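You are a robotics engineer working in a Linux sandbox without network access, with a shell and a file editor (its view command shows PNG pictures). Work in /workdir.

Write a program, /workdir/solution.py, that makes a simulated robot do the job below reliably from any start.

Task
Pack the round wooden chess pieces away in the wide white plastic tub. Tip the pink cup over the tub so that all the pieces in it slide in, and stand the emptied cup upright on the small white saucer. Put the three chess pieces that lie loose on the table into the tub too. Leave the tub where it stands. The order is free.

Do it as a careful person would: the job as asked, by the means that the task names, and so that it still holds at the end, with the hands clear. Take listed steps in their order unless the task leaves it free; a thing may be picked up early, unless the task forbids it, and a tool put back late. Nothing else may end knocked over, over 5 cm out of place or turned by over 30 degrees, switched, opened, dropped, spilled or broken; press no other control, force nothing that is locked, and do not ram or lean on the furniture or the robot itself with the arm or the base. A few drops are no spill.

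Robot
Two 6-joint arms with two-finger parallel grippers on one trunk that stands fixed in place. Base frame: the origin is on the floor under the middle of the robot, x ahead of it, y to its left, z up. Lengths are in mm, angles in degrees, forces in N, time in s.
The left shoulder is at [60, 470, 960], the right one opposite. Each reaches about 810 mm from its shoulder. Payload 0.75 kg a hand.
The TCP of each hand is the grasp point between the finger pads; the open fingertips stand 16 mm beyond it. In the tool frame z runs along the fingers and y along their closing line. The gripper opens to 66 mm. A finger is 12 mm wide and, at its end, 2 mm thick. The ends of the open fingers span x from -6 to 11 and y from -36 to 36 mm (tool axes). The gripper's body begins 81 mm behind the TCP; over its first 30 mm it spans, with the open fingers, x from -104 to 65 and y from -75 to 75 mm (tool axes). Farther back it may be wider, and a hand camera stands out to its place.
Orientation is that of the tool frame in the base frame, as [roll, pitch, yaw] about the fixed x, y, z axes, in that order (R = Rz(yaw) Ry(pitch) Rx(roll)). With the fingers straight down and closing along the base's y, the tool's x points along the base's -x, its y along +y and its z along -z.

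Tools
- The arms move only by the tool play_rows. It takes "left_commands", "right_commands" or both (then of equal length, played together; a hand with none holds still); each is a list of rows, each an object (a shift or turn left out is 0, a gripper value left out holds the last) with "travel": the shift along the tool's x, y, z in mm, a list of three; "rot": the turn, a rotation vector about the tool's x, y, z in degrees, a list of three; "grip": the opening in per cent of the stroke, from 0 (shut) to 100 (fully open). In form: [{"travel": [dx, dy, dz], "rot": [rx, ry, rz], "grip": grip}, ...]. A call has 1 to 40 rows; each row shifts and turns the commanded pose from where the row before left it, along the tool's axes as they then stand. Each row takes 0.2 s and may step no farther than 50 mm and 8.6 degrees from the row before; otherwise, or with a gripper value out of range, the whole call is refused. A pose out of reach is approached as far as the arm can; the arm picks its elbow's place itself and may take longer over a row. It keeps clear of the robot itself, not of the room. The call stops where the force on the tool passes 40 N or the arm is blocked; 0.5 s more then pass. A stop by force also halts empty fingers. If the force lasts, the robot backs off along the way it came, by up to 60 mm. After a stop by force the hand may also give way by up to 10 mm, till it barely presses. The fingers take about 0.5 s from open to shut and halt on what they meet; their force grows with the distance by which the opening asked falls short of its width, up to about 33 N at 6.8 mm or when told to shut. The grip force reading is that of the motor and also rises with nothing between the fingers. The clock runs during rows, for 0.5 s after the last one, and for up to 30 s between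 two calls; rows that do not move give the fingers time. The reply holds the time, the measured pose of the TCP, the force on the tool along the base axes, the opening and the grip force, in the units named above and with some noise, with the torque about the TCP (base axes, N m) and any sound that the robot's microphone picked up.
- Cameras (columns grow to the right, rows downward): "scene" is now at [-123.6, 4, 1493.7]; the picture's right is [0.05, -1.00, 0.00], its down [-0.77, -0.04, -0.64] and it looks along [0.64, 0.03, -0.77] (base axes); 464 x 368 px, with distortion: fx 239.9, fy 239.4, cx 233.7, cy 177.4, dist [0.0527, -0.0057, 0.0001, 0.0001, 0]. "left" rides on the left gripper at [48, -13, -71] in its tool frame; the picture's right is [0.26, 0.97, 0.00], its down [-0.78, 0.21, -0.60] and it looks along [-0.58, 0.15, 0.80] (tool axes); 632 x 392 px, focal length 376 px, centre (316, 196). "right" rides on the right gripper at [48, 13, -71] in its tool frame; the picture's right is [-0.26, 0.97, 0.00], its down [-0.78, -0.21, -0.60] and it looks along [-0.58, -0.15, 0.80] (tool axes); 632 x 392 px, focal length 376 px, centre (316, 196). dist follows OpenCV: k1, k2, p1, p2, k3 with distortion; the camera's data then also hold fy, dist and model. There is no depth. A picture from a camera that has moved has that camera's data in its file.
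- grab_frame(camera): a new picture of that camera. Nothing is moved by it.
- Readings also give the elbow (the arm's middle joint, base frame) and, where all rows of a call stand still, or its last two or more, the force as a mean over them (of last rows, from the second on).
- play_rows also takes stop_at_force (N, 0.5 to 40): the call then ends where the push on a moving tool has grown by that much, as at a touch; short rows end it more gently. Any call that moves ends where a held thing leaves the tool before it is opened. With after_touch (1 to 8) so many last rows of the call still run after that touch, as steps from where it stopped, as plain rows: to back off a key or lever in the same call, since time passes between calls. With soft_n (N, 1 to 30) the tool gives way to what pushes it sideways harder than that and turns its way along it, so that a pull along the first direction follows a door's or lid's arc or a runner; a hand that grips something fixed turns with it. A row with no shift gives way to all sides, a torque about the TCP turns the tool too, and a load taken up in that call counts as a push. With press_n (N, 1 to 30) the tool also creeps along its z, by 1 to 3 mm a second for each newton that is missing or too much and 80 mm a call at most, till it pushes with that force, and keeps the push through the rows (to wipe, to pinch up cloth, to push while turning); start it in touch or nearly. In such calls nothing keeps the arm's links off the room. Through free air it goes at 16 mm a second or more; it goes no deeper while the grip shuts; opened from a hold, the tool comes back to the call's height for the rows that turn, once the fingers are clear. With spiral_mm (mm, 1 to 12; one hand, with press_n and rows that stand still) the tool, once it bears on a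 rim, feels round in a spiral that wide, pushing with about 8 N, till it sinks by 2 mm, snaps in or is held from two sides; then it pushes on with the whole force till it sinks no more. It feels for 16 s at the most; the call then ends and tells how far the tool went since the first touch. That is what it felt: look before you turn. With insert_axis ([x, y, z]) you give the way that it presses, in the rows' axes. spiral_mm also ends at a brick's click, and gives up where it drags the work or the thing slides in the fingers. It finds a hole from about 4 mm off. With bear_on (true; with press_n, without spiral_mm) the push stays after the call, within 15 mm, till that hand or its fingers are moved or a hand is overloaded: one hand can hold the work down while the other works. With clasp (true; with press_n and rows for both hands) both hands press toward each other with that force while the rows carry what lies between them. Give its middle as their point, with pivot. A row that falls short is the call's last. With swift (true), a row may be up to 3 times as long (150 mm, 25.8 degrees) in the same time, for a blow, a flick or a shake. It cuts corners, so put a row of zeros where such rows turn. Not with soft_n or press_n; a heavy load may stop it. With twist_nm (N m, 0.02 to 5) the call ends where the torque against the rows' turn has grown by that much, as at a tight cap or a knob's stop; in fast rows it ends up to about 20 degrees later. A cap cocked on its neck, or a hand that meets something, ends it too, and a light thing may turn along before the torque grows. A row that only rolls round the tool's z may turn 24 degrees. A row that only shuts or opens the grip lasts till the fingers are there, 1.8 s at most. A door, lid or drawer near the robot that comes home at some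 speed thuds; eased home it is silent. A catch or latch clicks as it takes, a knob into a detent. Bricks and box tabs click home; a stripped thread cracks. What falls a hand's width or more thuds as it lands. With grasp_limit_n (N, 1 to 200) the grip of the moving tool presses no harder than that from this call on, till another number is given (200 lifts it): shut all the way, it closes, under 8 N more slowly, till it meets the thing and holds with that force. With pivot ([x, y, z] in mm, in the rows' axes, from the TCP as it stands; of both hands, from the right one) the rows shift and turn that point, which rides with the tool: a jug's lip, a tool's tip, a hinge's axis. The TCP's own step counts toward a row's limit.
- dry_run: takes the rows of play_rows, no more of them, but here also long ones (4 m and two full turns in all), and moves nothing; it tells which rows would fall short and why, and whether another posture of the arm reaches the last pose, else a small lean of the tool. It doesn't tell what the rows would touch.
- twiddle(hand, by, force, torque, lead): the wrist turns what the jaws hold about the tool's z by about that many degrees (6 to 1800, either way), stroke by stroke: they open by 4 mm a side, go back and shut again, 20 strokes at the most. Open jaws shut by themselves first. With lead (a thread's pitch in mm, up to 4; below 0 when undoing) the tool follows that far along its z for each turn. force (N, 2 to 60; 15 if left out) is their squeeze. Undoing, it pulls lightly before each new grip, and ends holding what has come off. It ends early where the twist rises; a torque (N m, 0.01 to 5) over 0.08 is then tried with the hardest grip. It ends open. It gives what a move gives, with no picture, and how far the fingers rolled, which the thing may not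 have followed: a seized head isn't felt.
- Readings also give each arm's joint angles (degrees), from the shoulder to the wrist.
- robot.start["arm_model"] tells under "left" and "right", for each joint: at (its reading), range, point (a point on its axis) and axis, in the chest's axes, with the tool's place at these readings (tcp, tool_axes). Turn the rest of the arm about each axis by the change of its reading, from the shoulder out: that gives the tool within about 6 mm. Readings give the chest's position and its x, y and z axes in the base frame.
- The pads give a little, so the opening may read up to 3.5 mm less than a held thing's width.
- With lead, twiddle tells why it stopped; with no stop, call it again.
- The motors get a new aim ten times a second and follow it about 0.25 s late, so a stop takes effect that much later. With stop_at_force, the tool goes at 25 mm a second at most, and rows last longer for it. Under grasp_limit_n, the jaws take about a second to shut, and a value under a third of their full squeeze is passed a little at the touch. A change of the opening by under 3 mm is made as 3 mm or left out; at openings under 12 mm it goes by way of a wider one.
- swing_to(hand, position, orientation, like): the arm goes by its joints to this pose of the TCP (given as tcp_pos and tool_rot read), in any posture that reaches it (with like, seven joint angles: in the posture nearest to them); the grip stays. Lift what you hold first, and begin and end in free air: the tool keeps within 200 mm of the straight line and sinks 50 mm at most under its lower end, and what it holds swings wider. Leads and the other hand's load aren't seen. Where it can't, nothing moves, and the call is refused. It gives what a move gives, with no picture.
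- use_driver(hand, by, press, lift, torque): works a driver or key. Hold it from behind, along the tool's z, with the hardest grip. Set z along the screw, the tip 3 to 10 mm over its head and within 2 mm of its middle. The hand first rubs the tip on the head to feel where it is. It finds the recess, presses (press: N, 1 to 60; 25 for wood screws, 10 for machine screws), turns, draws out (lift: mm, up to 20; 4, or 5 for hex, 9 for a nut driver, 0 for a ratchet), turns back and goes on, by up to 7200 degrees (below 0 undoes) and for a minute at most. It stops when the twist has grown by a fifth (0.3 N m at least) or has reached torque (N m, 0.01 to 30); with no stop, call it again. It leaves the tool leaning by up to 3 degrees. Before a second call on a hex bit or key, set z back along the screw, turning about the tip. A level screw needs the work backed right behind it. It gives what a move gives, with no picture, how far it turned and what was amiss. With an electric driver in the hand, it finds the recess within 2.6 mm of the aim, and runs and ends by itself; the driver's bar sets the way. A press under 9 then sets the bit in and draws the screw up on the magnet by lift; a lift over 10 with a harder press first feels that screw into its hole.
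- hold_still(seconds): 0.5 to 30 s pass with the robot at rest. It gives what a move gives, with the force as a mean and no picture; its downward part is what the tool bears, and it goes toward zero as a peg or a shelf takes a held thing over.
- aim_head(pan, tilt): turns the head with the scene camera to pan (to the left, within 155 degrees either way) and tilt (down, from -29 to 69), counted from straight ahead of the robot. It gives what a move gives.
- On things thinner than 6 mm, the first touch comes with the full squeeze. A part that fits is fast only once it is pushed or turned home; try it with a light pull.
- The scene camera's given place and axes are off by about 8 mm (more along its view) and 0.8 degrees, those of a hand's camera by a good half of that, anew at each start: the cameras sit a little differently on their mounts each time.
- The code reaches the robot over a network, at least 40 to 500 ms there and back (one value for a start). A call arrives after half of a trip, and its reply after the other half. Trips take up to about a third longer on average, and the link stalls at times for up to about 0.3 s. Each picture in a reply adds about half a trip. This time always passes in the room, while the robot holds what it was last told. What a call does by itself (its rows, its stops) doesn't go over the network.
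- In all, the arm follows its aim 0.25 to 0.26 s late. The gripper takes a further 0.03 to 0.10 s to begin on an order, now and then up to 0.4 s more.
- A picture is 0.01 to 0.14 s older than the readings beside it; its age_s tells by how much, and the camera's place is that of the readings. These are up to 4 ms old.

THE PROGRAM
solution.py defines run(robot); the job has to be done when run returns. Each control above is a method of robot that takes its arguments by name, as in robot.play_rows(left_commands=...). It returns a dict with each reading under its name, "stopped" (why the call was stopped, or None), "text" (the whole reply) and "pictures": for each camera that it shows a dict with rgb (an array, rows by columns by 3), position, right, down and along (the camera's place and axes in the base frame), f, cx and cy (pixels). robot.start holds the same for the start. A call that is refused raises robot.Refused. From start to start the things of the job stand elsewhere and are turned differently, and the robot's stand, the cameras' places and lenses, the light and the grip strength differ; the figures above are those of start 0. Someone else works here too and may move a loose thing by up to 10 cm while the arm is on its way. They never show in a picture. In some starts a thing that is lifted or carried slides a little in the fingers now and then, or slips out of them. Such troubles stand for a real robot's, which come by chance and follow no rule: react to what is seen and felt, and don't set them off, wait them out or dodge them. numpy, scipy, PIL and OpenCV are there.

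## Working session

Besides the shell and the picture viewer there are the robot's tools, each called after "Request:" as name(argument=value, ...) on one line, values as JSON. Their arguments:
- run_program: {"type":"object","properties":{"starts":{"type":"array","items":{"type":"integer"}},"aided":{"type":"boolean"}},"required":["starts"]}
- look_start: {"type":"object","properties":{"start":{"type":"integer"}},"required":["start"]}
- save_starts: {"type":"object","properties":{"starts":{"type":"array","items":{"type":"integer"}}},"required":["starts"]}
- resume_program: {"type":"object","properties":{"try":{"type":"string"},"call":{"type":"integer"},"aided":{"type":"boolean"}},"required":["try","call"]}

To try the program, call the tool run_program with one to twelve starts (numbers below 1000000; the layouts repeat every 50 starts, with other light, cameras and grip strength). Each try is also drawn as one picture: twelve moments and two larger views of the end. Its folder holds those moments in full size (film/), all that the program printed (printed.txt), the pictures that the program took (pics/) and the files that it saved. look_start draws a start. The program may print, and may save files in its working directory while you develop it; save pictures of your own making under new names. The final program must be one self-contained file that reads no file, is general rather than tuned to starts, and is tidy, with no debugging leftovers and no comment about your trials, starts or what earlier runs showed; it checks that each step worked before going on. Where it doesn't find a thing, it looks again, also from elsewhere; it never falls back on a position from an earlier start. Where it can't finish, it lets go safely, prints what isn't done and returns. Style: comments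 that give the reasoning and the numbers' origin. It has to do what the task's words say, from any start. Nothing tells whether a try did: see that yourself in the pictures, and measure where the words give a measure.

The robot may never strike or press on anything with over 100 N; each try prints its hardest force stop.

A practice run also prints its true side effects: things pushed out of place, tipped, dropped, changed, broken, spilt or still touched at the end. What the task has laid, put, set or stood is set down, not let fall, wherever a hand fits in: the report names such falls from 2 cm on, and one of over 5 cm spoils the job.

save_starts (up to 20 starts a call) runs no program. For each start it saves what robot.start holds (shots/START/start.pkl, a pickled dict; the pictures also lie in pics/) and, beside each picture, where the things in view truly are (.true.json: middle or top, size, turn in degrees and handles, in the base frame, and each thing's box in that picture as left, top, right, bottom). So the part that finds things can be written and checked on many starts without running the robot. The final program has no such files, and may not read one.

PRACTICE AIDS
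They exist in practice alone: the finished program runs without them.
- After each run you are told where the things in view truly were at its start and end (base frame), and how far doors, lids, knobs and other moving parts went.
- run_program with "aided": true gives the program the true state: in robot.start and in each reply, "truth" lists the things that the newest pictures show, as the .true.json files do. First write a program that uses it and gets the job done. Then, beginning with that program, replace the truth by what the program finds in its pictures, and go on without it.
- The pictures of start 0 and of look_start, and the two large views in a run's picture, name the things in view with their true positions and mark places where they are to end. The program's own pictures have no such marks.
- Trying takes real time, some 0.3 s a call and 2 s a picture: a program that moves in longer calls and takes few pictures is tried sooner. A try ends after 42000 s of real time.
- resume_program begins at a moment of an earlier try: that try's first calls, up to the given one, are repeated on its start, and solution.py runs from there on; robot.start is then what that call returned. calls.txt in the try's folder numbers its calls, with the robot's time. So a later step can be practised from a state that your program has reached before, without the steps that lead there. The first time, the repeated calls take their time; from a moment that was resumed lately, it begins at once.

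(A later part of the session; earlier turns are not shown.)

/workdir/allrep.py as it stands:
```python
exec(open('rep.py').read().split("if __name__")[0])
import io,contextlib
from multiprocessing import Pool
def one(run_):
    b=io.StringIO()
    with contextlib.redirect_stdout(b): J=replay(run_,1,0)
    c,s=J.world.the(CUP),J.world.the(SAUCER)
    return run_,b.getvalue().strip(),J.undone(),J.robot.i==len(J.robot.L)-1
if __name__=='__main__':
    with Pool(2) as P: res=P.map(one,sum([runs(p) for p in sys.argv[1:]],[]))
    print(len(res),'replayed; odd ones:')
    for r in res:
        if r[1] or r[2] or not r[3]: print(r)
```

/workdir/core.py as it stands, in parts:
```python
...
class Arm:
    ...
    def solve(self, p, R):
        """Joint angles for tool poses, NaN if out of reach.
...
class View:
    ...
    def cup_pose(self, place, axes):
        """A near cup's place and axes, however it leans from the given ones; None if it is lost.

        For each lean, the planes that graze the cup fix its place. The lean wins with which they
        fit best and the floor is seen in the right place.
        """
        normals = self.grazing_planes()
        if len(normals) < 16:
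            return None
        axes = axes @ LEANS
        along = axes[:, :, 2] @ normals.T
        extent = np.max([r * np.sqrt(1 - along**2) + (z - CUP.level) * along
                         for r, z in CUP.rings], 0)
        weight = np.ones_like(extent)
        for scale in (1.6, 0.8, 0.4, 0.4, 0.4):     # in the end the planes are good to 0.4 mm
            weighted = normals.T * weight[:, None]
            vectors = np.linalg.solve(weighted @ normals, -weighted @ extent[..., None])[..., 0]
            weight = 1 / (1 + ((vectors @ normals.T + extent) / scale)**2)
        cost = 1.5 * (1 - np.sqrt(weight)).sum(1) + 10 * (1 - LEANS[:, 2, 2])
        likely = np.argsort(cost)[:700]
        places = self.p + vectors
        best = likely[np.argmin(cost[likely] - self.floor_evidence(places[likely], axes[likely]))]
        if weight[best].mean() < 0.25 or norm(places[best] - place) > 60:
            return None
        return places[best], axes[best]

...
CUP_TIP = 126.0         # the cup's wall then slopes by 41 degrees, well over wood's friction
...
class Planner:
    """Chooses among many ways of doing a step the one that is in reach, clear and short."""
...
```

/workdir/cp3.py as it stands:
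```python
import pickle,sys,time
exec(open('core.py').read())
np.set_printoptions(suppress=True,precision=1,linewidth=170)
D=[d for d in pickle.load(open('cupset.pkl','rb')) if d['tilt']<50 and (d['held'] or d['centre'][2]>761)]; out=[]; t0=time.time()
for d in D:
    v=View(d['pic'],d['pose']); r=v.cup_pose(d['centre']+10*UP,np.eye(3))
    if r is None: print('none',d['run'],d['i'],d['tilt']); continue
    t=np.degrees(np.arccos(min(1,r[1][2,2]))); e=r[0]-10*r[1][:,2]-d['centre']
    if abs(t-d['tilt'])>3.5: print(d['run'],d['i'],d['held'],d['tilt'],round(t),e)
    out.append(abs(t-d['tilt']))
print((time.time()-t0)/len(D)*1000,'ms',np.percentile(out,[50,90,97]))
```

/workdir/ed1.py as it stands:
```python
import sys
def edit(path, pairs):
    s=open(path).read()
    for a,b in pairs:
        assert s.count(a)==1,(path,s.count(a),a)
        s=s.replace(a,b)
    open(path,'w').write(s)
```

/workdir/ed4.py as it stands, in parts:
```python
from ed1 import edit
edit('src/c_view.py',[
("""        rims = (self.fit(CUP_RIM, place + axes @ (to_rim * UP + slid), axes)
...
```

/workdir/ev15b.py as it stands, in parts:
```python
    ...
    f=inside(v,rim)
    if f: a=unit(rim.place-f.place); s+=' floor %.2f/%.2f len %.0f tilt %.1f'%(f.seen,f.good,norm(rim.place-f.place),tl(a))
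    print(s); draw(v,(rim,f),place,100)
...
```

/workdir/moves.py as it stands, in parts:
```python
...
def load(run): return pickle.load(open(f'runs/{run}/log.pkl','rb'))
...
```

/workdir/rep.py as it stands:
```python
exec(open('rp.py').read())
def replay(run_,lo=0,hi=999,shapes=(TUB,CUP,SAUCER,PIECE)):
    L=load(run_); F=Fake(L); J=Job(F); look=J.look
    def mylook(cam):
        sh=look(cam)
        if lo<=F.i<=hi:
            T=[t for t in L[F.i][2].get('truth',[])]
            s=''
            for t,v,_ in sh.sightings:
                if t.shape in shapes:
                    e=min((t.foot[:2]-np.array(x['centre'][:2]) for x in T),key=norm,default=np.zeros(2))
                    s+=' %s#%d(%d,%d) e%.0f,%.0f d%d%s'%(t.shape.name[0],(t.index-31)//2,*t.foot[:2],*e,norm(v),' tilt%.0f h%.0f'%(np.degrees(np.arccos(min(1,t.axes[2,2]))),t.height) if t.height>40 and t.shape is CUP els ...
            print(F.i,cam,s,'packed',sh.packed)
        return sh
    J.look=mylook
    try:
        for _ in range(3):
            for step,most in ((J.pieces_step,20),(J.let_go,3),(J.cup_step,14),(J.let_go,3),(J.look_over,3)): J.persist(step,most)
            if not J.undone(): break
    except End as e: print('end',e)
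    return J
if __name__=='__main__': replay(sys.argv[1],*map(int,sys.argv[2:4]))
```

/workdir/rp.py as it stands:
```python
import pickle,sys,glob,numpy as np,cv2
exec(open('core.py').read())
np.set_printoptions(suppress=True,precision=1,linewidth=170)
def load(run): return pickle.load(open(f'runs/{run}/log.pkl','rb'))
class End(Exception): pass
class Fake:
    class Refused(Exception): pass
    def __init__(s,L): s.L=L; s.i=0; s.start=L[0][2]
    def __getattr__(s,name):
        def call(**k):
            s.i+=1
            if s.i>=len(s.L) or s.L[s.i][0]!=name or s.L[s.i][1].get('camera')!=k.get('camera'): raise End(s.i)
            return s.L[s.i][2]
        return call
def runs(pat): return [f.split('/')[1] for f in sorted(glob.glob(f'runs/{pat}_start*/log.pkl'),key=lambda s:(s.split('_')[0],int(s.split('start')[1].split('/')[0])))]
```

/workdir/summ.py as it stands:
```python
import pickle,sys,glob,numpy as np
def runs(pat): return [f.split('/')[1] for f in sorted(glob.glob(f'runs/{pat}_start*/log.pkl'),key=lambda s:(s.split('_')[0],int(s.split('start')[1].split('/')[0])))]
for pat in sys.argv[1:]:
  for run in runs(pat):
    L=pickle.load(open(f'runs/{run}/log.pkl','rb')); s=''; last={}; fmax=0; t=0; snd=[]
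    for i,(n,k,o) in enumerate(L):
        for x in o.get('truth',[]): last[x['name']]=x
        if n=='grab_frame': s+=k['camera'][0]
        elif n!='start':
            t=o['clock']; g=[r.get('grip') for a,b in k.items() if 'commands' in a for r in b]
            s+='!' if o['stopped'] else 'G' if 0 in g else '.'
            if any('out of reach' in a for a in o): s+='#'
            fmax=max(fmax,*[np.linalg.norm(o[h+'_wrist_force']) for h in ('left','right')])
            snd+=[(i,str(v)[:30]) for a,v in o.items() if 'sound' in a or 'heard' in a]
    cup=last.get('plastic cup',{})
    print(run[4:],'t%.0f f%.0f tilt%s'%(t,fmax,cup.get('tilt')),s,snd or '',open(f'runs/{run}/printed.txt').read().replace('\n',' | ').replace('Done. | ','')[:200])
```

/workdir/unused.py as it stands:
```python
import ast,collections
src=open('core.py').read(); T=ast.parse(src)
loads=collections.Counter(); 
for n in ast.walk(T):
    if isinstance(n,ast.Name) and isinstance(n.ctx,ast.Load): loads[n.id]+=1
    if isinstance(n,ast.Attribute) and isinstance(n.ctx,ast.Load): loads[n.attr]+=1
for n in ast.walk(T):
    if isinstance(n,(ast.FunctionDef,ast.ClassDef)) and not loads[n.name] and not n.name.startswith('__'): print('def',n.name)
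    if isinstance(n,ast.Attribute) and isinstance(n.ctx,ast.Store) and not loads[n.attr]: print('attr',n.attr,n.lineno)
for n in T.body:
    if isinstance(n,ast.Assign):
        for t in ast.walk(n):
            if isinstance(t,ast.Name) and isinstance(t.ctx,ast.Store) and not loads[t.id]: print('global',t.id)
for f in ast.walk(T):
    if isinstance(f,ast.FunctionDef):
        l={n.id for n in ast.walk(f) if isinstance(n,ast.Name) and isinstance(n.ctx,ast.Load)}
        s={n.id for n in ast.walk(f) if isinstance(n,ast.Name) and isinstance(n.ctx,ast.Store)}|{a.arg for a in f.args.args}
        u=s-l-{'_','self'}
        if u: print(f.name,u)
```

Request:
run_program(starts=[251,252,254,256,257,259,260,263,264,266,267,268], aided=true)

```text
start 251: the program ran to its end; ended at 59 s after 39 calls; force stops 0; side effects: none; picture: runs/023_start251/film.png
truly, at the start (base frame, mm): plastic cup middle [450.0, 150.0, 755.0], turned 90.0 degrees; coconut basin middle [562.0, -16.0, 760.0], turned -85.0 degrees; red adviser chess piece middle [450.0, 150.0, 755.0], turned 90.0 degrees; red elephant chess piece middle [450.0, 150.0, 741.0], turned 90.0 degrees; dipping dish middle [233.0, 33.0, 741.0], turned 175.0 degrees; black general chess piece middle [567.0, -307.0, 737.0], turned 139.0 degrees; black elephant chess piece middle [272.0, -107.0, 737.0], turned 24.0 degrees; red horse chess piece middle [340.0, 25.0, 737.0], turned -136.0 degrees
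truly, at the end (base frame, mm): plastic cup middle [234.0, 36.0, 768.0], turned 64.0 degrees; coconut basin middle [560.0, -16.0, 760.0], turned -85.0 degrees; red adviser chess piece middle [509.0, 2.0, 741.0], turned 46.0 degrees; red elephant chess piece middle [570.0, -26.0, 749.0], turned -56.0 degrees; dipping dish middle [234.0, 37.0, 741.0], turned 174.0 degrees; black general chess piece middle [540.0, -2.0, 741.0], turned 132.0 degrees; black elephant chess piece middle [542.0, -48.0, 741.0], turned -50.0 degrees; red horse chess piece middle [593.0, -16.0, 741.0], turned -16.0 degrees
Done.

start 252: the program ran to its end; ended at 53 s after 39 calls; force stops 0; side effects: none; picture: runs/023_start252/film.png
truly, at the start (base frame, mm): plastic cup middle [450.0, 250.0, 755.0], turned 90.0 degrees; coconut basin middle [542.0, 80.0, 760.0], turned 93.0 degrees; red adviser chess piece middle [450.0, 250.0, 755.0], turned 90.0 degrees; red elephant chess piece middle [450.0, 250.0, 741.0], turned 90.0 degrees; dipping dish middle [349.0, 301.0, 741.0], turned 50.0 degrees; black general chess piece middle [454.0, -69.0, 737.0], turned 160.0 degrees; black elephant chess piece middle [272.0, 43.0, 737.0], turned 9.0 degrees; red horse chess piece middle [355.0, 18.0, 737.0], turned 57.0 degrees
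truly, at the end (base frame, mm): plastic cup middle [349.0, 301.0, 768.0], turned 68.0 degrees; coconut basin middle [542.0, 80.0, 760.0], turned 93.0 degrees; red adviser chess piece middle [485.0, 79.0, 741.0], turned 108.0 degrees; red elephant chess piece middle [510.0, 58.0, 749.0], turned 111.0 degrees; dipping dish middle [349.0, 301.0, 741.0], turned 51.0 degrees; black general chess piece middle [557.0, 107.0, 741.0], turned -173.0 degrees; black elephant chess piece middle [506.0, 120.0, 741.0], turned 44.0 degrees; red horse chess piece middle [552.0, 54.0, 741.0], turned 103.0 degrees
Done.

start 254: the program ran to its end; ended at 49 s after 38 calls; force stops 0; side effects: none; picture: runs/023_start254/film.png
truly, at the start (base frame, mm): plastic cup middle [450.0, 250.0, 755.0], turned 90.0 degrees; coconut basin middle [546.0, 30.0, 760.0], turned -4.0 degrees; red adviser chess piece middle [450.0, 250.0, 755.0], turned 90.0 degrees; red elephant chess piece middle [450.0, 250.0, 741.0], turned 90.0 degrees; dipping dish middle [333.0, 236.0, 741.0], turned 26.0 degrees; black general chess piece middle [516.0, -217.0, 737.0], turned 134.0 degrees; black elephant chess piece middle [306.0, -77.0, 737.0], turned 71.0 degrees; red horse chess piece middle [247.0, 55.0, 737.0], turned -42.0 degrees
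truly, at the end (base frame, mm): plastic cup middle [332.0, 236.0, 768.0], turned 67.0 degrees; coconut basin middle [544.0, 34.0, 760.0], turned -3.0 degrees; red adviser chess piece middle [484.0, 52.0, 749.0], turned 149.0 degrees; red elephant chess piece middle [574.0, 35.0, 741.0], turned -121.0 degrees; dipping dish middle [332.0, 236.0, 741.0], turned 25.0 degrees; black general chess piece middle [500.0, 35.0, 749.0], turned -175.0 degrees; black elephant chess piece middle [518.0, 15.0, 741.0], turned 88.0 degrees; red horse chess piece middle [536.0, 56.0, 741.0], turned 78.0 degrees
Done.

start 256: the program ran to its end; ended at 77 s after 55 calls; force stops 0; side effects: none; picture: runs/023_start256/film.png
truly, at the start (base frame, mm): plastic cup middle [500.0, 300.0, 755.0], turned 90.0 degrees; coconut basin middle [597.0, 99.0, 760.0], turned -97.0 degrees; red adviser chess piece middle [500.0, 300.0, 755.0], turned 90.0 degrees; dipping dish middle [305.0, 181.0, 741.0], turned 76.0 degrees; black general chess piece middle [418.0, -151.0, 737.0], turned 129.0 degrees; black elephant chess piece middle [433.0, -82.0, 737.0], turned -101.0 degrees; red horse chess piece middle [354.0, 4.0, 737.0], turned 113.0 degrees
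truly, at the end (base frame, mm): plastic cup middle [302.0, 182.0, 768.0], turned 36.0 degrees; coconut basin middle [597.0, 99.0, 760.0], turned -97.0 degrees; red adviser chess piece middle [549.0, 69.0, 741.0], turned 136.0 degrees; red elephant chess piece middle [580.0, 74.0, 750.0], turned 101.0 degrees; dipping dish middle [302.0, 182.0, 741.0], turned 75.0 degrees; black general chess piece middle [602.0, 67.0, 741.0], turned 146.0 degrees; black elephant chess piece middle [613.0, 125.0, 741.0], turned -76.0 degrees; red horse chess piece middle [564.0, 103.0, 741.0], turned 31.0 degrees
Done.

start 257: the program ran to its end; ended at 51 s after 41 calls; force stops 0; side effects: none; picture: runs/023_start257/film.png
truly, at the start (base frame, mm): plastic cup middle [400.0, 200.0, 755.0], turned 90.0 degrees; coconut basin middle [493.0, -21.0, 760.0], turned 83.0 degrees; red adviser chess piece middle [400.0, 200.0, 755.0], turned 90.0 degrees; red elephant chess piece middle [400.0, 200.0, 741.0], turned 90.0 degrees; dipping dish middle [277.0, 122.0, 741.0], turned -89.0 degrees; black general chess piece middle [502.0, -329.0, 737.0], turned -137.0 degrees; black elephant chess piece middle [243.0, -201.0, 737.0], turned 85.0 degrees; red horse chess piece middle [310.0, -101.0, 737.0], turned 118.0 degrees; folding table middle [450.0, 0.0, 365.0], turned 90.0 degrees
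truly, at the end (base frame, mm): plastic cup middle [278.0, 121.0, 767.0], turned 83.0 degrees; coconut basin middle [500.0, -24.0, 760.0], turned 84.0 degrees; red adviser chess piece middle [447.0, -5.0, 741.0], turned 95.0 degrees; red elephant chess piece middle [455.0, -36.0, 741.0], turned 14.0 degrees; dipping dish middle [278.0, 122.0, 741.0], turned -87.0 degrees; black general chess piece middle [488.0, 11.0, 741.0], turned -100.0 degrees; black elephant chess piece middle [529.0, -30.0, 741.0], turned -41.0 degrees; red horse chess piece middle [486.0, -56.0, 741.0], turned 26.0 degrees
Done.

start 259: the program ran to its end; ended at 66 s after 44 calls; force stops 0; side effects: none; picture: runs/023_start259/film.png
truly, at the start (base frame, mm): plastic cup middle [450.0, 250.0, 755.0], turned 90.0 degrees; coconut basin middle [580.0, 50.0, 760.0], turned 90.0 degrees; red adviser chess piece middle [450.0, 250.0, 755.0], turned 90.0 degrees; red elephant chess piece middle [450.0, 250.0, 741.0], turned 90.0 degrees; dipping dish middle [251.0, 126.0, 741.0], turned -85.0 degrees; black general chess piece middle [371.0, -207.0, 737.0], turned 22.0 degrees; black elephant chess piece middle [283.0, -105.0, 737.0], turned -88.0 degrees; red horse chess piece middle [375.0, 159.0, 737.0], turned -31.0 degrees
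truly, at the end (base frame, mm): plastic cup middle [251.0, 128.0, 767.0], turned 63.0 degrees; coconut basin middle [577.0, 52.0, 760.0], turned 90.0 degrees; red adviser chess piece middle [554.0, 23.0, 741.0], turned 48.0 degrees; red elephant chess piece middle [520.0, 60.0, 741.0], turned 74.0 degrees; dipping dish middle [251.0, 128.0, 741.0], turned -85.0 degrees; black general chess piece middle [597.0, 21.0, 741.0], turned 93.0 degrees; black elephant chess piece middle [596.0, 78.0, 741.0], turned -49.0 degrees; red horse chess piece middle [544.0, 84.0, 741.0], turned 135.0 degrees
Done.

start 260: the program ran to its end; ended at 50 s after 40 calls; force stops 0; side effects: none; picture: runs/023_start260/film.png
truly, at the start (base frame, mm): plastic cup middle [400.0, 200.0, 755.0], turned 90.0 degrees; coconut basin middle [503.0, 37.0, 760.0], turned -179.0 degrees; red adviser chess piece middle [400.0, 200.0, 755.0], turned 90.0 degrees; red elephant chess piece middle [400.0, 200.0, 741.0], turned 90.0 degrees; dipping dish middle [252.0, 67.0, 741.0], turned -56.0 degrees; black general chess piece middle [341.0, -222.0, 737.0], turned 53.0 degrees; black elephant chess piece middle [236.0, -198.0, 737.0], turned -107.0 degrees; red horse chess piece middle [268.0, -98.0, 737.0], turned 167.0 degrees; folding table middle [450.0, 0.0, 365.0], turned 90.0 degrees
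truly, at the end (base frame, mm): plastic cup middle [253.0, 68.0, 768.0], turned 83.0 degrees; coconut basin middle [503.0, 37.0, 760.0], turned -179.0 degrees; red adviser chess piece middle [480.0, 10.0, 741.0], turned 40.0 degrees; red elephant chess piece middle [448.0, 62.0, 749.0], turned 31.0 degrees; dipping dish middle [253.0, 68.0, 741.0], turned -56.0 degrees; black general chess piece middle [513.0, 12.0, 741.0], turned -104.0 degrees; black elephant chess piece middle [545.0, 60.0, 741.0], turned -94.0 degrees; red horse chess piece middle [482.0, 51.0, 741.0], turned -143.0 degrees
Done.

start 263: the program ran to its end; ended at 64 s after 48 calls; force stops 0; side effects: none; picture: runs/023_start263/film.png
truly, at the start (base frame, mm): plastic cup middle [450.0, 150.0, 755.0], turned 90.0 degrees; coconut basin middle [547.0, -37.0, 760.0], turned -168.0 degrees; red adviser chess piece middle [450.0, 150.0, 755.0], turned 90.0 degrees; dipping dish middle [343.0, 152.0, 741.0], turned 166.0 degrees; black general chess piece middle [414.0, -234.0, 737.0], turned 151.0 degrees; black elephant chess piece middle [346.0, -190.0, 737.0], turned -80.0 degrees; red horse chess piece middle [246.0, -3.0, 737.0], turned -28.0 degrees
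truly, at the end (base frame, mm): plastic cup middle [344.0, 152.0, 767.0], turned 109.0 degrees; coconut basin middle [550.0, -34.0, 760.0], turned -168.0 degrees; red adviser chess piece middle [502.0, -10.0, 741.0], turned -128.0 degrees; red elephant chess piece middle [543.0, 5.0, 749.0], turned -21.0 degrees; dipping dish middle [344.0, 152.0, 741.0], turned 166.0 degrees; black general chess piece middle [529.0, -48.0, 741.0], turned -120.0 degrees; black elephant chess piece middle [583.0, -10.0, 741.0], turned 133.0 degrees; red horse chess piece middle [579.0, -43.0, 741.0], turned -120.0 degrees
Done.

start 264: the program ran to its end; ended at 54 s after 44 calls; force stops 0; side effects: none; picture: runs/023_start264/film.png
truly, at the start (base frame, mm): plastic cup middle [500.0, 300.0, 755.0], turned 90.0 degrees; coconut basin middle [593.0, 119.0, 760.0], turned 97.0 degrees; red adviser chess piece middle [500.0, 300.0, 755.0], turned 90.0 degrees; dipping dish middle [316.0, 179.0, 741.0], turned 110.0 degrees; black general chess piece middle [515.0, -229.0, 737.0], turned 53.0 degrees; black elephant chess piece middle [335.0, -3.0, 737.0], turned -79.0 degrees; red horse chess piece middle [398.0, 66.0, 737.0], turned -8.0 degrees
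truly, at the end (base frame, mm): plastic cup middle [313.0, 180.0, 767.0], turned 56.0 degrees; coconut basin middle [593.0, 119.0, 760.0], turned 97.0 degrees; red adviser chess piece middle [541.0, 140.0, 741.0], turned 7.0 degrees; red elephant chess piece middle [538.0, 110.0, 741.0], turned 74.0 degrees; dipping dish middle [313.0, 180.0, 741.0], turned 112.0 degrees; black general chess piece middle [624.0, 114.0, 741.0], turned 105.0 degrees; black elephant chess piece middle [581.0, 90.0, 741.0], turned -13.0 degrees; red horse chess piece middle [578.0, 146.0, 741.0], turned -5.0 degrees
Done.

start 266: the program ran to its end; ended at 55 s after 38 calls; force stops 0; side effects: none; picture: runs/023_start266/film.png
truly, at the start (base frame, mm): plastic cup middle [450.0, 200.0, 755.0], turned 90.0 degrees; coconut basin middle [567.0, -26.0, 760.0], turned 91.0 degrees; red adviser chess piece middle [450.0, 200.0, 755.0], turned 90.0 degrees; dipping dish middle [328.0, 174.0, 741.0], turned 8.0 degrees; black general chess piece middle [417.0, -210.0, 737.0], turned 37.0 degrees; black elephant chess piece middle [253.0, -55.0, 737.0], turned 82.0 degrees; red horse chess piece middle [406.0, -104.0, 737.0], turned 35.0 degrees
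truly, at the end (base frame, mm): plastic cup middle [326.0, 176.0, 768.0], turned 102.0 degrees; coconut basin middle [568.0, -25.0, 760.0], turned 91.0 degrees; red adviser chess piece middle [565.0, 32.0, 741.0], turned 71.0 degrees; red elephant chess piece middle [535.0, 22.0, 741.0], turned -136.0 degrees; dipping dish middle [326.0, 176.0, 741.0], turned 7.0 degrees; black general chess piece middle [546.0, -14.0, 741.0], turned 20.0 degrees; black elephant chess piece middle [608.0, -24.0, 741.0], turned 136.0 degrees; red horse chess piece middle [554.0, -52.0, 741.0], turned -85.0 degrees
Done.

start 267: the program ran to its end; ended at 51 s after 37 calls; force stops 0; side effects: none; picture: runs/023_start267/film.png
truly, at the start (base frame, mm): plastic cup middle [400.0, 200.0, 755.0], turned 90.0 degrees; coconut basin middle [530.0, 0.0, 760.0], turned 90.0 degrees; red adviser chess piece middle [400.0, 200.0, 755.0], turned 90.0 degrees; red elephant chess piece middle [400.0, 200.0, 741.0], turned 90.0 degrees; dipping dish middle [312.0, 38.0, 741.0], turned 25.0 degrees; black general chess piece middle [511.0, -179.0, 737.0], turned -8.0 degrees; black elephant chess piece middle [302.0, -58.0, 737.0], turned -118.0 degrees; red horse chess piece middle [222.0, 3.0, 737.0], turned 104.0 degrees; folding table middle [450.0, 0.0, 365.0], turned 90.0 degrees
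truly, at the end (base frame, mm): plastic cup middle [313.0, 37.0, 768.0], turned 72.0 degrees; coconut basin middle [530.0, 0.0, 760.0], turned 90.0 degrees; red adviser chess piece middle [481.0, 38.0, 748.0], turned 68.0 degrees; red elephant chess piece middle [487.0, -1.0, 749.0], turned 67.0 degrees; dipping dish middle [313.0, 37.0, 741.0], turned 25.0 degrees; black general chess piece middle [514.0, -22.0, 741.0], turned 10.0 degrees; black elephant chess piece middle [507.0, 24.0, 741.0], turned -42.0 degrees; red horse chess piece middle [562.0, -1.0, 741.0], turned -27.0 degrees
Done.

start 268: the program ran to its end; ended at 53 s after 36 calls; force stops 0; side effects: none; picture: runs/023_start268/film.png
truly, at the start (base frame, mm): plastic cup middle [450.0, 150.0, 755.0], turned 90.0 degrees; coconut basin middle [534.0, -46.0, 760.0], turned 103.0 degrees; red adviser chess piece middle [450.0, 150.0, 755.0], turned 90.0 degrees; dipping dish middle [239.0, 67.0, 741.0], turned -66.0 degrees; black general chess piece middle [496.0, -223.0, 737.0], turned 48.0 degrees; black elephant chess piece middle [385.0, -254.0, 737.0], turned 53.0 degrees; red horse chess piece middle [362.0, -16.0, 737.0], turned -81.0 degrees
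truly, at the end (base frame, mm): plastic cup middle [239.0, 67.0, 767.0], turned 58.0 degrees; coconut basin middle [533.0, -47.0, 760.0], turned 103.0 degrees; red adviser chess piece middle [460.0, -35.0, 751.0], turned 107.0 degrees; red elephant chess piece middle [483.0, -51.0, 749.0], turned 86.0 degrees; dipping dish middle [239.0, 67.0, 741.0], turned -66.0 degrees; black general chess piece middle [561.0, -48.0, 741.0], turned 48.0 degrees; black elephant chess piece middle [515.0, -74.0, 741.0], turned 24.0 degrees; red horse chess piece middle [514.0, -20.0, 741.0], turned -156.0 degrees
Done.
```

```bash
cd /workdir && python summ.py 023 | cut -c1-200; python rep.py 023_start256 0 60 | cut -c1-170; cat moves.py; python moves.py 023_start257 | cut -c1-200; python moves.py 021_start28 | cut -c1-200
```

```text
start251 t58 f27 tilt3 .rrG.r..rG.r..rG.rl..l.llG.lr.rsl..l.sl  
start252 t52 f21 tilt0 .llG.lr..lG.lr..lG.lr..l.lG.l.rsl..l.sl  
start254 t49 f30 tilt4 .llG.lr..lG.l..rG.rl..l.lG.lr.rl..l.sl  
start256 t76 f26 tilt2 .llG.l..l.lG.lr..rG..lG.lr..l.lG.lr.l..l.lG.l.rsl..l.sl  
start257 t50 f31 tilt1 .rrG.rl..rrG.rl..rG.rl..l.lG.lr.rsl..l.sl  
start259 t65 f31 tilt2 .llG.lr..lG.lr..rG..lG.lr..l.lG.lr.rsl..l.sl  
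start260 t50 f31 tilt0 .llG.lr..rG.rl..rG.rl..l.lG.lr.rsl..l.sl  
start263 t64 f30 tilt1 .rrG.rl..rG.rl..s.r.slr.r.rG.rl..l.lG.l.rl..l.sl  
start264 t54 f31 tilt1 .lG.lr..lG.lr..rG..llG.lr..l.lG.lr.rsl..l.sl  
start266 t55 f31 tilt3 .r.rrG.r..rG.r..rG.rl..l.lG.l.rl..l.sl  
start267 t51 f37 tilt0 .llG.lr..rrG.r..rG.rl..lG.l.rsl..l.sl  
start268 t52 f30 tilt0 .rG.r..rG.r..rG.r..l.lG.lr.rsl..l.sl  
2 left  p#5(419,-149) e2,1 d264 p#4(356,5) e2,1 d138 p#3(435,-80) e2,1 d216 packed 0
3 left  p#5(420,-150) e2,1 d263 p#4(356,4) e3,1 d137 p#3(435,-81) e3,0 d214 packed 0
6 left  t#0(602,99) e5,1 d124 packed 0
9 left  p#3(433,-82) e1,-1 d134 p#5(418,-150) e0,0 d157 packed 0
11 left  p#3(433,-83) e1,-2 d131 p#5(418,-151) e0,-1 d161 packed 0
14 left  packed 0
15 right  t#0(601,94) e5,-4 d673 p#5(417,-152) e-1,-1 d476 packed 0
18 right  p#5(416,-152) e-1,-2 d135 packed 0
22 left  p#6(342,-44) e3,-3 d133 packed 0
25 left  packed 0
26 right  t#0(600,93) e4,-6 d673 packed 0
29 left  s#2(306,180) e1,-1 d204 packed 0
31 left  c#1(502,295) e2,-4 d163 packed 0
34 left  packed 0
35 right  t#0(601,92) e-1,-0 d670 packed 0
37 left  packed 0
40 left  c#7(297,-40) e2,-0 d178 packed 0
42 left  c#7(296,-41) e0,-1 d162 packed 0
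45 left  t#0(601,93) e4,-6 d153 packed 0
47 right  t#0(600,92) e4,-6 d673 packed 0
48 scene  t#0(600,93) e4,-6 d1005 packed 0
49 left  packed 0
52 left  c#8(304,180) e2,-1 d173 tilt2 h47 s#2(307,180) e5,-2 d208 packed 0
54 scene  t#0(600,93) e4,-6 d1010 c#8(304,180) e2,-1 d867 tilt2 h47 packed 0
55 left  t#0(600,92) e3,-6 d533 c#8(305,178) e3,-3 d396 tilt0 h47 s#2(307,179) e6,-3 d416 packed 0
import pickle,sys,numpy as np
np.set_printoptions(suppress=True,precision=1,linewidth=170)
def load(run): return pickle.load(open(f'runs/{run}/log.pkl','rb'))
short=lambda n:n.replace(' chess piece','').replace('plastic ','').replace('coconut ','').replace('dipping ','')
for run in sys.argv[1:]:
    L=load(run); last={}; print('==',run)
    for i,(n,k,o) in enumerate(L):
        ch=[]
        for t in [t for t in o.get('truth',[]) if any(w in t['name'] for w in ('chess','plastic cup','basin','dipping'))]:
            c=np.array(t['centre']); nm=short(t['name'])
            if nm in last and np.linalg.norm(c-last[nm])>1.9: ch.append('%s %s%s'%(nm,c.astype(int),' tilt%d'%t['tilt'] if t.get('tilt') else ''))
            if nm not in last or np.linalg.norm(c-last[nm])>1.9: last[nm]=c
        if n=='grab_frame': d=k['camera']
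        elif n=='start': d=''
        else: d='%s t%.1f L%s w%.0f R%s w%.0f %s'%({a[0]:len(b) for a,b in k.items() if 'commands' in a},o['clock'],np.array(o['left_tcp_pos']).astype(int),o['left_gripper_width'],np.array(o['right_tcp_pos']).astype(int),o['right_gripper_width'],o['stopped'] or '')
        print(i,n[:4],d,'|',' ; '.join(ch), {k_:v for k_,v in o.items() if 'sound' in k_ or 'heard' in k_} or '')
== 023_start257
0 star  |  
1 play {'l': 5, 'r': 5} t1.8 L[ 329  401 1008] w66 R[317 -95 787] w66  |  
2 grab right |  
3 grab right |  
4 play {'r': 4} t4.4 L[ 328  404 1007] w66 R[314 -94 743] w30  | red horse [310 -98 737] 
5 play {'r': 9} t6.8 L[ 327  404 1007] w66 R[478 -47 822] w30  | red horse [480 -45 818] tilt9 
6 grab right |  
7 grab left |  
8 play {'r': 4} t8.6 L[ 327  404 1007] w66 R[477 -50 747] w45  | basin [496 -21 760] ; red horse [481 -47 741] 
9 play {'r': 8} t10.8 L[ 327  404 1007] w66 R[ 516 -315  786] w66  |  
10 grab right |  
11 grab right |  
12 play {'r': 5} t13.2 L[ 327  404 1008] w66 R[ 502 -333  746] w29  | black general [ 507 -332  737] 
13 play {'r': 8} t15.6 L[ 327  404 1008] w66 R[474  -6 824] w29  | black general [477  -3 822] tilt18 
14 grab right |  
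15 grab left |  
16 play {'r': 4} t17.5 L[ 327  404 1008] w66 R[476  -3 748] w44  | black general [480   2 741] 
17 play {'r': 11} t20.3 L[ 327  404 1008] w66 R[ 252 -202  789] w66  |  
18 grab right |  
19 play {'r': 5} t22.7 L[ 327  404 1008] w66 R[ 247 -202  742] w30  |  
20 play {'r': 11} t25.4 L[ 327  404 1008] w66 R[520 -28 824] w30  | black elephant [526 -28 818] tilt9 
21 grab right |  
22 grab left |  
23 play {'r': 4} t27.3 L[ 327  404 1008] w66 R[518 -29 747] w44  | basin [500 -23 760] ; black general [483   1 741] ; black elephant [529 -29 741] ; red horse [484 -49 741] 
24 play {'l': 14, 'r': 14} t30.7 L[312 152 849] w66 R[ 336 -406 1010] w66  | black elephant [529 -31 741] 
25 grab left |  
26 play {'l': 2} t31.9 L[425 237 823] w66 R[ 334 -407 1009] w66  |  
27 grab left |  
28 play {'l': 7} t34.4 L[394 202 760] w59 R[ 333 -408 1009] w66  | cup [401 197 755] ; red adviser [400 198 755] ; red elephant [400 198 741] 
29 play {'l': 9} t36.8 L[483 -25 856] w59 R[ 333 -408 1009] w66  | cup [492 -23 855] tilt1 ; red adviser [491 -23 854] tilt1 ; red elephant [491 -23 841] tilt1 
30 grab left |  
31 grab right | cup [494 -24 855] tilt1 
32 play {'l': 32} t44.1 L[273 130 815] w58 R[ 332 -408 1009] w66  | cup [278 122 813] tilt2 ; red adviser [447  -5 741] ; red elephant [455 -36 741] tilt180 ; black general [488  11 741] ; red horse [
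33 grab right |  
34 grab scene | cup [278 122 811] tilt2 
35 grab left |  
36 play {'l': 3} t45.7 L[274 129 784] w58 R[ 332 -408 1009] w66  | cup [280 121 781] tilt1 
37 play {'l': 8} t48.5 L[318 155 850] w66 R[ 332 -408 1009] w66  | cup [278 121 767] tilt1 
38 grab left |  
39 play {'l': 6} t50.4 L[ 330  410 1007] w66 R[ 332 -408 1009] w66  |  
40 grab scene |  
41 grab left |  
== 021_start28
0 star  |  
1 play {'l': 5, 'r': 5} t2.0 L[ 333  395 1010] w66 R[ 416 -200  791] w66  |  
2 grab right |  
3 grab right |  
4 play {'r': 4} t5.3 L[ 333  397 1009] w66 R[ 431 -195  747] w31  |  
5 play {'r': 7} t7.6 L[ 333  397 1009] w66 R[490 -30 829] w30  | black general [491 -18 823] tilt18 
6 grab right |  
7 grab left |  
8 play {'r': 4} t10.7 L[ 332  397 1009] w66 R[490 -27 752] w44  | basin [523  -2 760] ; black general [487 -12 741] 
9 play {'l': 14, 'r': 14} t14.4 L[356   3 788] w66 R[ 324 -400 1014] w66  | basin [521  -2 760] ; black general [485 -13 741] ; red horse [302 -55 737] 
10 grab left |  
11 play {'l': 4} t16.8 L[250 -49 792] w66 R[ 322 -401 1013] w66  |  
12 grab left |  
13 play {'l': 5} t20.0 L[251 -50 749] w30 R[ 322 -401 1013] w66  | black elephant [253 -44 737] 
14 play {'l': 7} t22.3 L[522  24 829] w30 R[ 322 -402 1013] w66  | black elephant [526  25 815] tilt4 
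15 grab left | black elephant [528  24 818] tilt5 
16 play {'l': 4} t24.8 L[520  25 754] w44 R[ 321 -402 1013] w66  | black elephant [525  25 741] 
17 play {'l': 4} t26.7 L[523  24 838] w44 R[ 321 -402 1013] w66  |  
18 grab scene |  
19 play {'l': 4} t29.0 L[288 -69 788] w66 R[ 321 -402 1013] w66  |  
20 grab left |  
21 play {'l': 4} t32.3 L[298 -61 747] w30 R[ 321 -402 1013] w66  |  
22 play {'l': 10} t35.2 L[544 -22 842] w29 R[ 321 -403 1013] w66  | red horse [548 -16 824] tilt34 
23 grab left | red horse [548 -16 822] tilt34 
24 grab right |  
25 play {'l': 5} t38.6 L[546 -24 761] w43 R[ 321 -403 1013] w66  | red horse [553 -21 741] 
26 play {'l': 12} t41.9 L[436 226 832] w66 R[ 321 -403 1013] w66  |  
27 grab left |  
28 play {'l': 7} t45.6 L[402 196 761] w59 R[ 321 -403 1013] w66  | cup [400 198 755] 
29 play {'l': 9} t48.3 L[527   0 867] w59 R[ 321 -403 1014] w66  | cup [527  -1 851] tilt1 ; red adviser [526  -1 851] tilt1 ; red elephant [526  -1 837] tilt1 
30 grab left | red adviser [528  -2 851] tilt1 ; red elephant [528  -1 837] tilt1 
31 grab right |  
32 play {'l': 31} t56.6 L[299  44 820] w58 R[ 321 -403 1014] w66  | cup [300  51 814] tilt3 ; red adviser [493  50 749] tilt90 ; red elephant [508  -8 749] tilt42 ; black general [485 -15 741] ; black
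33 grab right |  
34 grab scene |  
35 grab left | cup [300  52 812] tilt3 
36 play {'l': 2} t59.9 L[298  46 786] w58 R[ 320 -403 1014] w66  | cup [298  53 781] tilt2 
37 play {'l': 9} t62.8 L[339  74 857] w66 R[ 320 -403 1014] w66  | cup [293  49 767] tilt13 ; dish [294  50 741] 
38 grab left |  
39 play {'l': 1} t64.5 L[315  60 852] w66 R[ 320 -403 1014] w66  |  
40 grab left |  
41 play {'l': 6} t67.8 L[288  39 773] w58 R[ 320 -403 1014] w66  |  
42 play {'l': 5} t70.2 L[294  40 816] w58 R[ 320 -403 1014] w66  | cup [296  49 811] tilt1 ; dish [292  51 741] 
43 grab right |  
44 grab scene |  
45 grab left |  
46 play {'l': 2} t73.4 L[295  40 784] w57 R[ 320 -403 1014] w66  | cup [297  48 779] tilt1 
47 play {'l': 9} t76.3 L[333  70 852] w66 R[ 320 -403 1014] w66  | cup [297  49 768] tilt1 ; dish [297  49 741] 
48 grab left |  
49 play {'l': 7} t79.2 L[ 337  393 1010] w66 R[ 320 -403 1014] w66  |  
50 grab scene |  
51 grab left |  
```

```bash
cd /workdir && cat > q2.py <<'E'
exec(open('rep.py').read().split("if __name__")[0])
_p=Planner.pour
def pour(s,arm,start,load,tip=CUP_TIP):
    r=_p(s,arm,start,load,tip); print('   pour',arm.name,'held' if arm.load else 'plan',load.place,'tilt %.1f'%load.tilt,np.round(load.axes[:,2],2),r and round(r.cost,1)); return r
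Planner.pour=pour
replay(sys.argv[1],int(sys.argv[2]),60)
E
python q2.py 023_start256 28 | cut -c1-150; python moves.py 023_start256 | sed -n 30,42p | cut -c1-220
```

```text
   pour left plan [ 0. -0. -0.] tilt -46.0 [ 0.7 -0.  -0.7] 16.1
   pour left plan [-0. -0. -0.] tilt -46.0 [ 0.7 -0.  -0.7] 15.9
29 left  s#2(306,180) e1,-1 d204 packed 0
31 left  c#1(502,295) e2,-4 d163 packed 0
   pour left held [-1.2  0.   0.1] tilt -45.9 [ 0.7 -0.  -0.7] 16.1
34 left  packed 0
35 right  t#0(601,92) e-1,-0 d670 packed 0
   pour left held [-13.5   0.6  14.1] tilt -17.3 [ 0.3 -0.  -0.9] None
   pour left held [-13.5   0.6  14.1] tilt -17.3 [ 0.3 -0.  -0.9] None
37 left  packed 0
40 left  c#7(297,-40) e2,-0 d178 packed 0
   pour left plan [-0.  0. -0.] tilt -46.0 [ 0.7  0.  -0.7] 16.0
   pour right plan [ 0.  0. -0.] tilt -46.0 [ 0.7  0.  -0.7] None
42 left  c#7(296,-41) e0,-1 d162 packed 0
   pour left held [ 0.8  0.  -0.8] tilt -45.7 [ 0.7  0.  -0.7] 16.0
45 left  t#0(601,93) e4,-6 d153 packed 0
   pour left held [-0.  -0.3 -0.5] tilt -45.7 [ 0.7  0.  -0.7] 11.3
47 right  t#0(600,92) e4,-6 d673 packed 0
48 scene  t#0(600,93) e4,-6 d1005 packed 0
49 left  packed 0
52 left  c#8(304,180) e2,-1 d173 tilt2 h47 s#2(307,180) e5,-2 d208 packed 0
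54 scene  t#0(600,93) e4,-6 d1010 c#8(304,180) e2,-1 d867 tilt2 h47 packed 0
55 left  t#0(600,92) e3,-6 d533 c#8(305,178) e3,-3 d396 tilt0 h47 s#2(307,179) e6,-3 d416 packed 0
28 play {'l': 10} t40.5 L[353 203 857] w66 R[ 331 -400 1007] w66  |  
29 grab left |  
30 play {'l': 3} t42.2 L[516 347 832] w66 R[ 331 -400 1007] w66  |  
31 grab left |  
32 play {'l': 7} t45.0 L[499 298 767] w56 R[ 331 -400 1007] w66  |  
33 play {'l': 9} t47.6 L[599  98 860] w57 R[ 331 -401 1007] w66  | cup [601  94 837] tilt30 ; red adviser [597 100 832] tilt30 ; red elephant [601  93 821] tilt30 
34 grab left |  
35 grab right | cup [603  94 837] tilt30 
36 play {'l': 9} t50.8 L[293 -38 822] w57 R[ 331 -401 1007] w66  | cup [296 -41 798] tilt2 ; red adviser [303 -35 797] tilt2 ; red elephant [302 -36 783] tilt2 
37 grab left | cup [296 -40 796] tilt2 
38 play {'l': 2} t52.2 L[293 -38 790] w57 R[ 331 -401 1007] w66  | cup [296 -40 765] tilt2 ; red adviser [303 -34 765] tilt2 ; red elephant [302 -36 751] tilt2 
39 play {'l': 9} t54.9 L[334  -8 860] w66 R[ 330 -401 1007] w66  | cup [296 -40 755] ; red adviser [303 -34 755] ; red elephant [303 -35 741] 
40 grab left |  
```

```bash
cd /workdir && python - <<'E'
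from ed1 import edit
edit('src/c_view.py',[("""            vectors = np.linalg.solve(weighted @ normals, -weighted @ extent[..., None])[..., 0]
""","""            H = weighted @ normals + 1e-6 * np.eye(3)
            vectors = np.linalg.solve(H, -weighted @ extent[..., None])[..., 0]
""")])
E
sh build.sh; cp core.py solution.py; cp core.py core_024.py; python unused.py; awk 'length>100' solution.py; wc -l solution.py; grep -n -i -E "pickle|open\(|truth|trial|start [0-9]|TEST|debug|imwrite" solution.py; python cp3.py; python allrep.py 023; python -m pyflakes solution.py 2>&1 | head
```

```text
def run
1657 solution.py
897:        return any(cv2.pointPolygonTest(cv2.convexHull(np.float32(view.project(thing.points))),
020_start155 33 True 38 34 [-2.3 -0.6 -6.3]
020_start155 47 False 37 13 [ 5.7 -0.4 -7.3]
22.621949223706324 ms [0.9 1.4 2. ]
12 replayed; odd ones:
python3.13: No module named pyflakes
```

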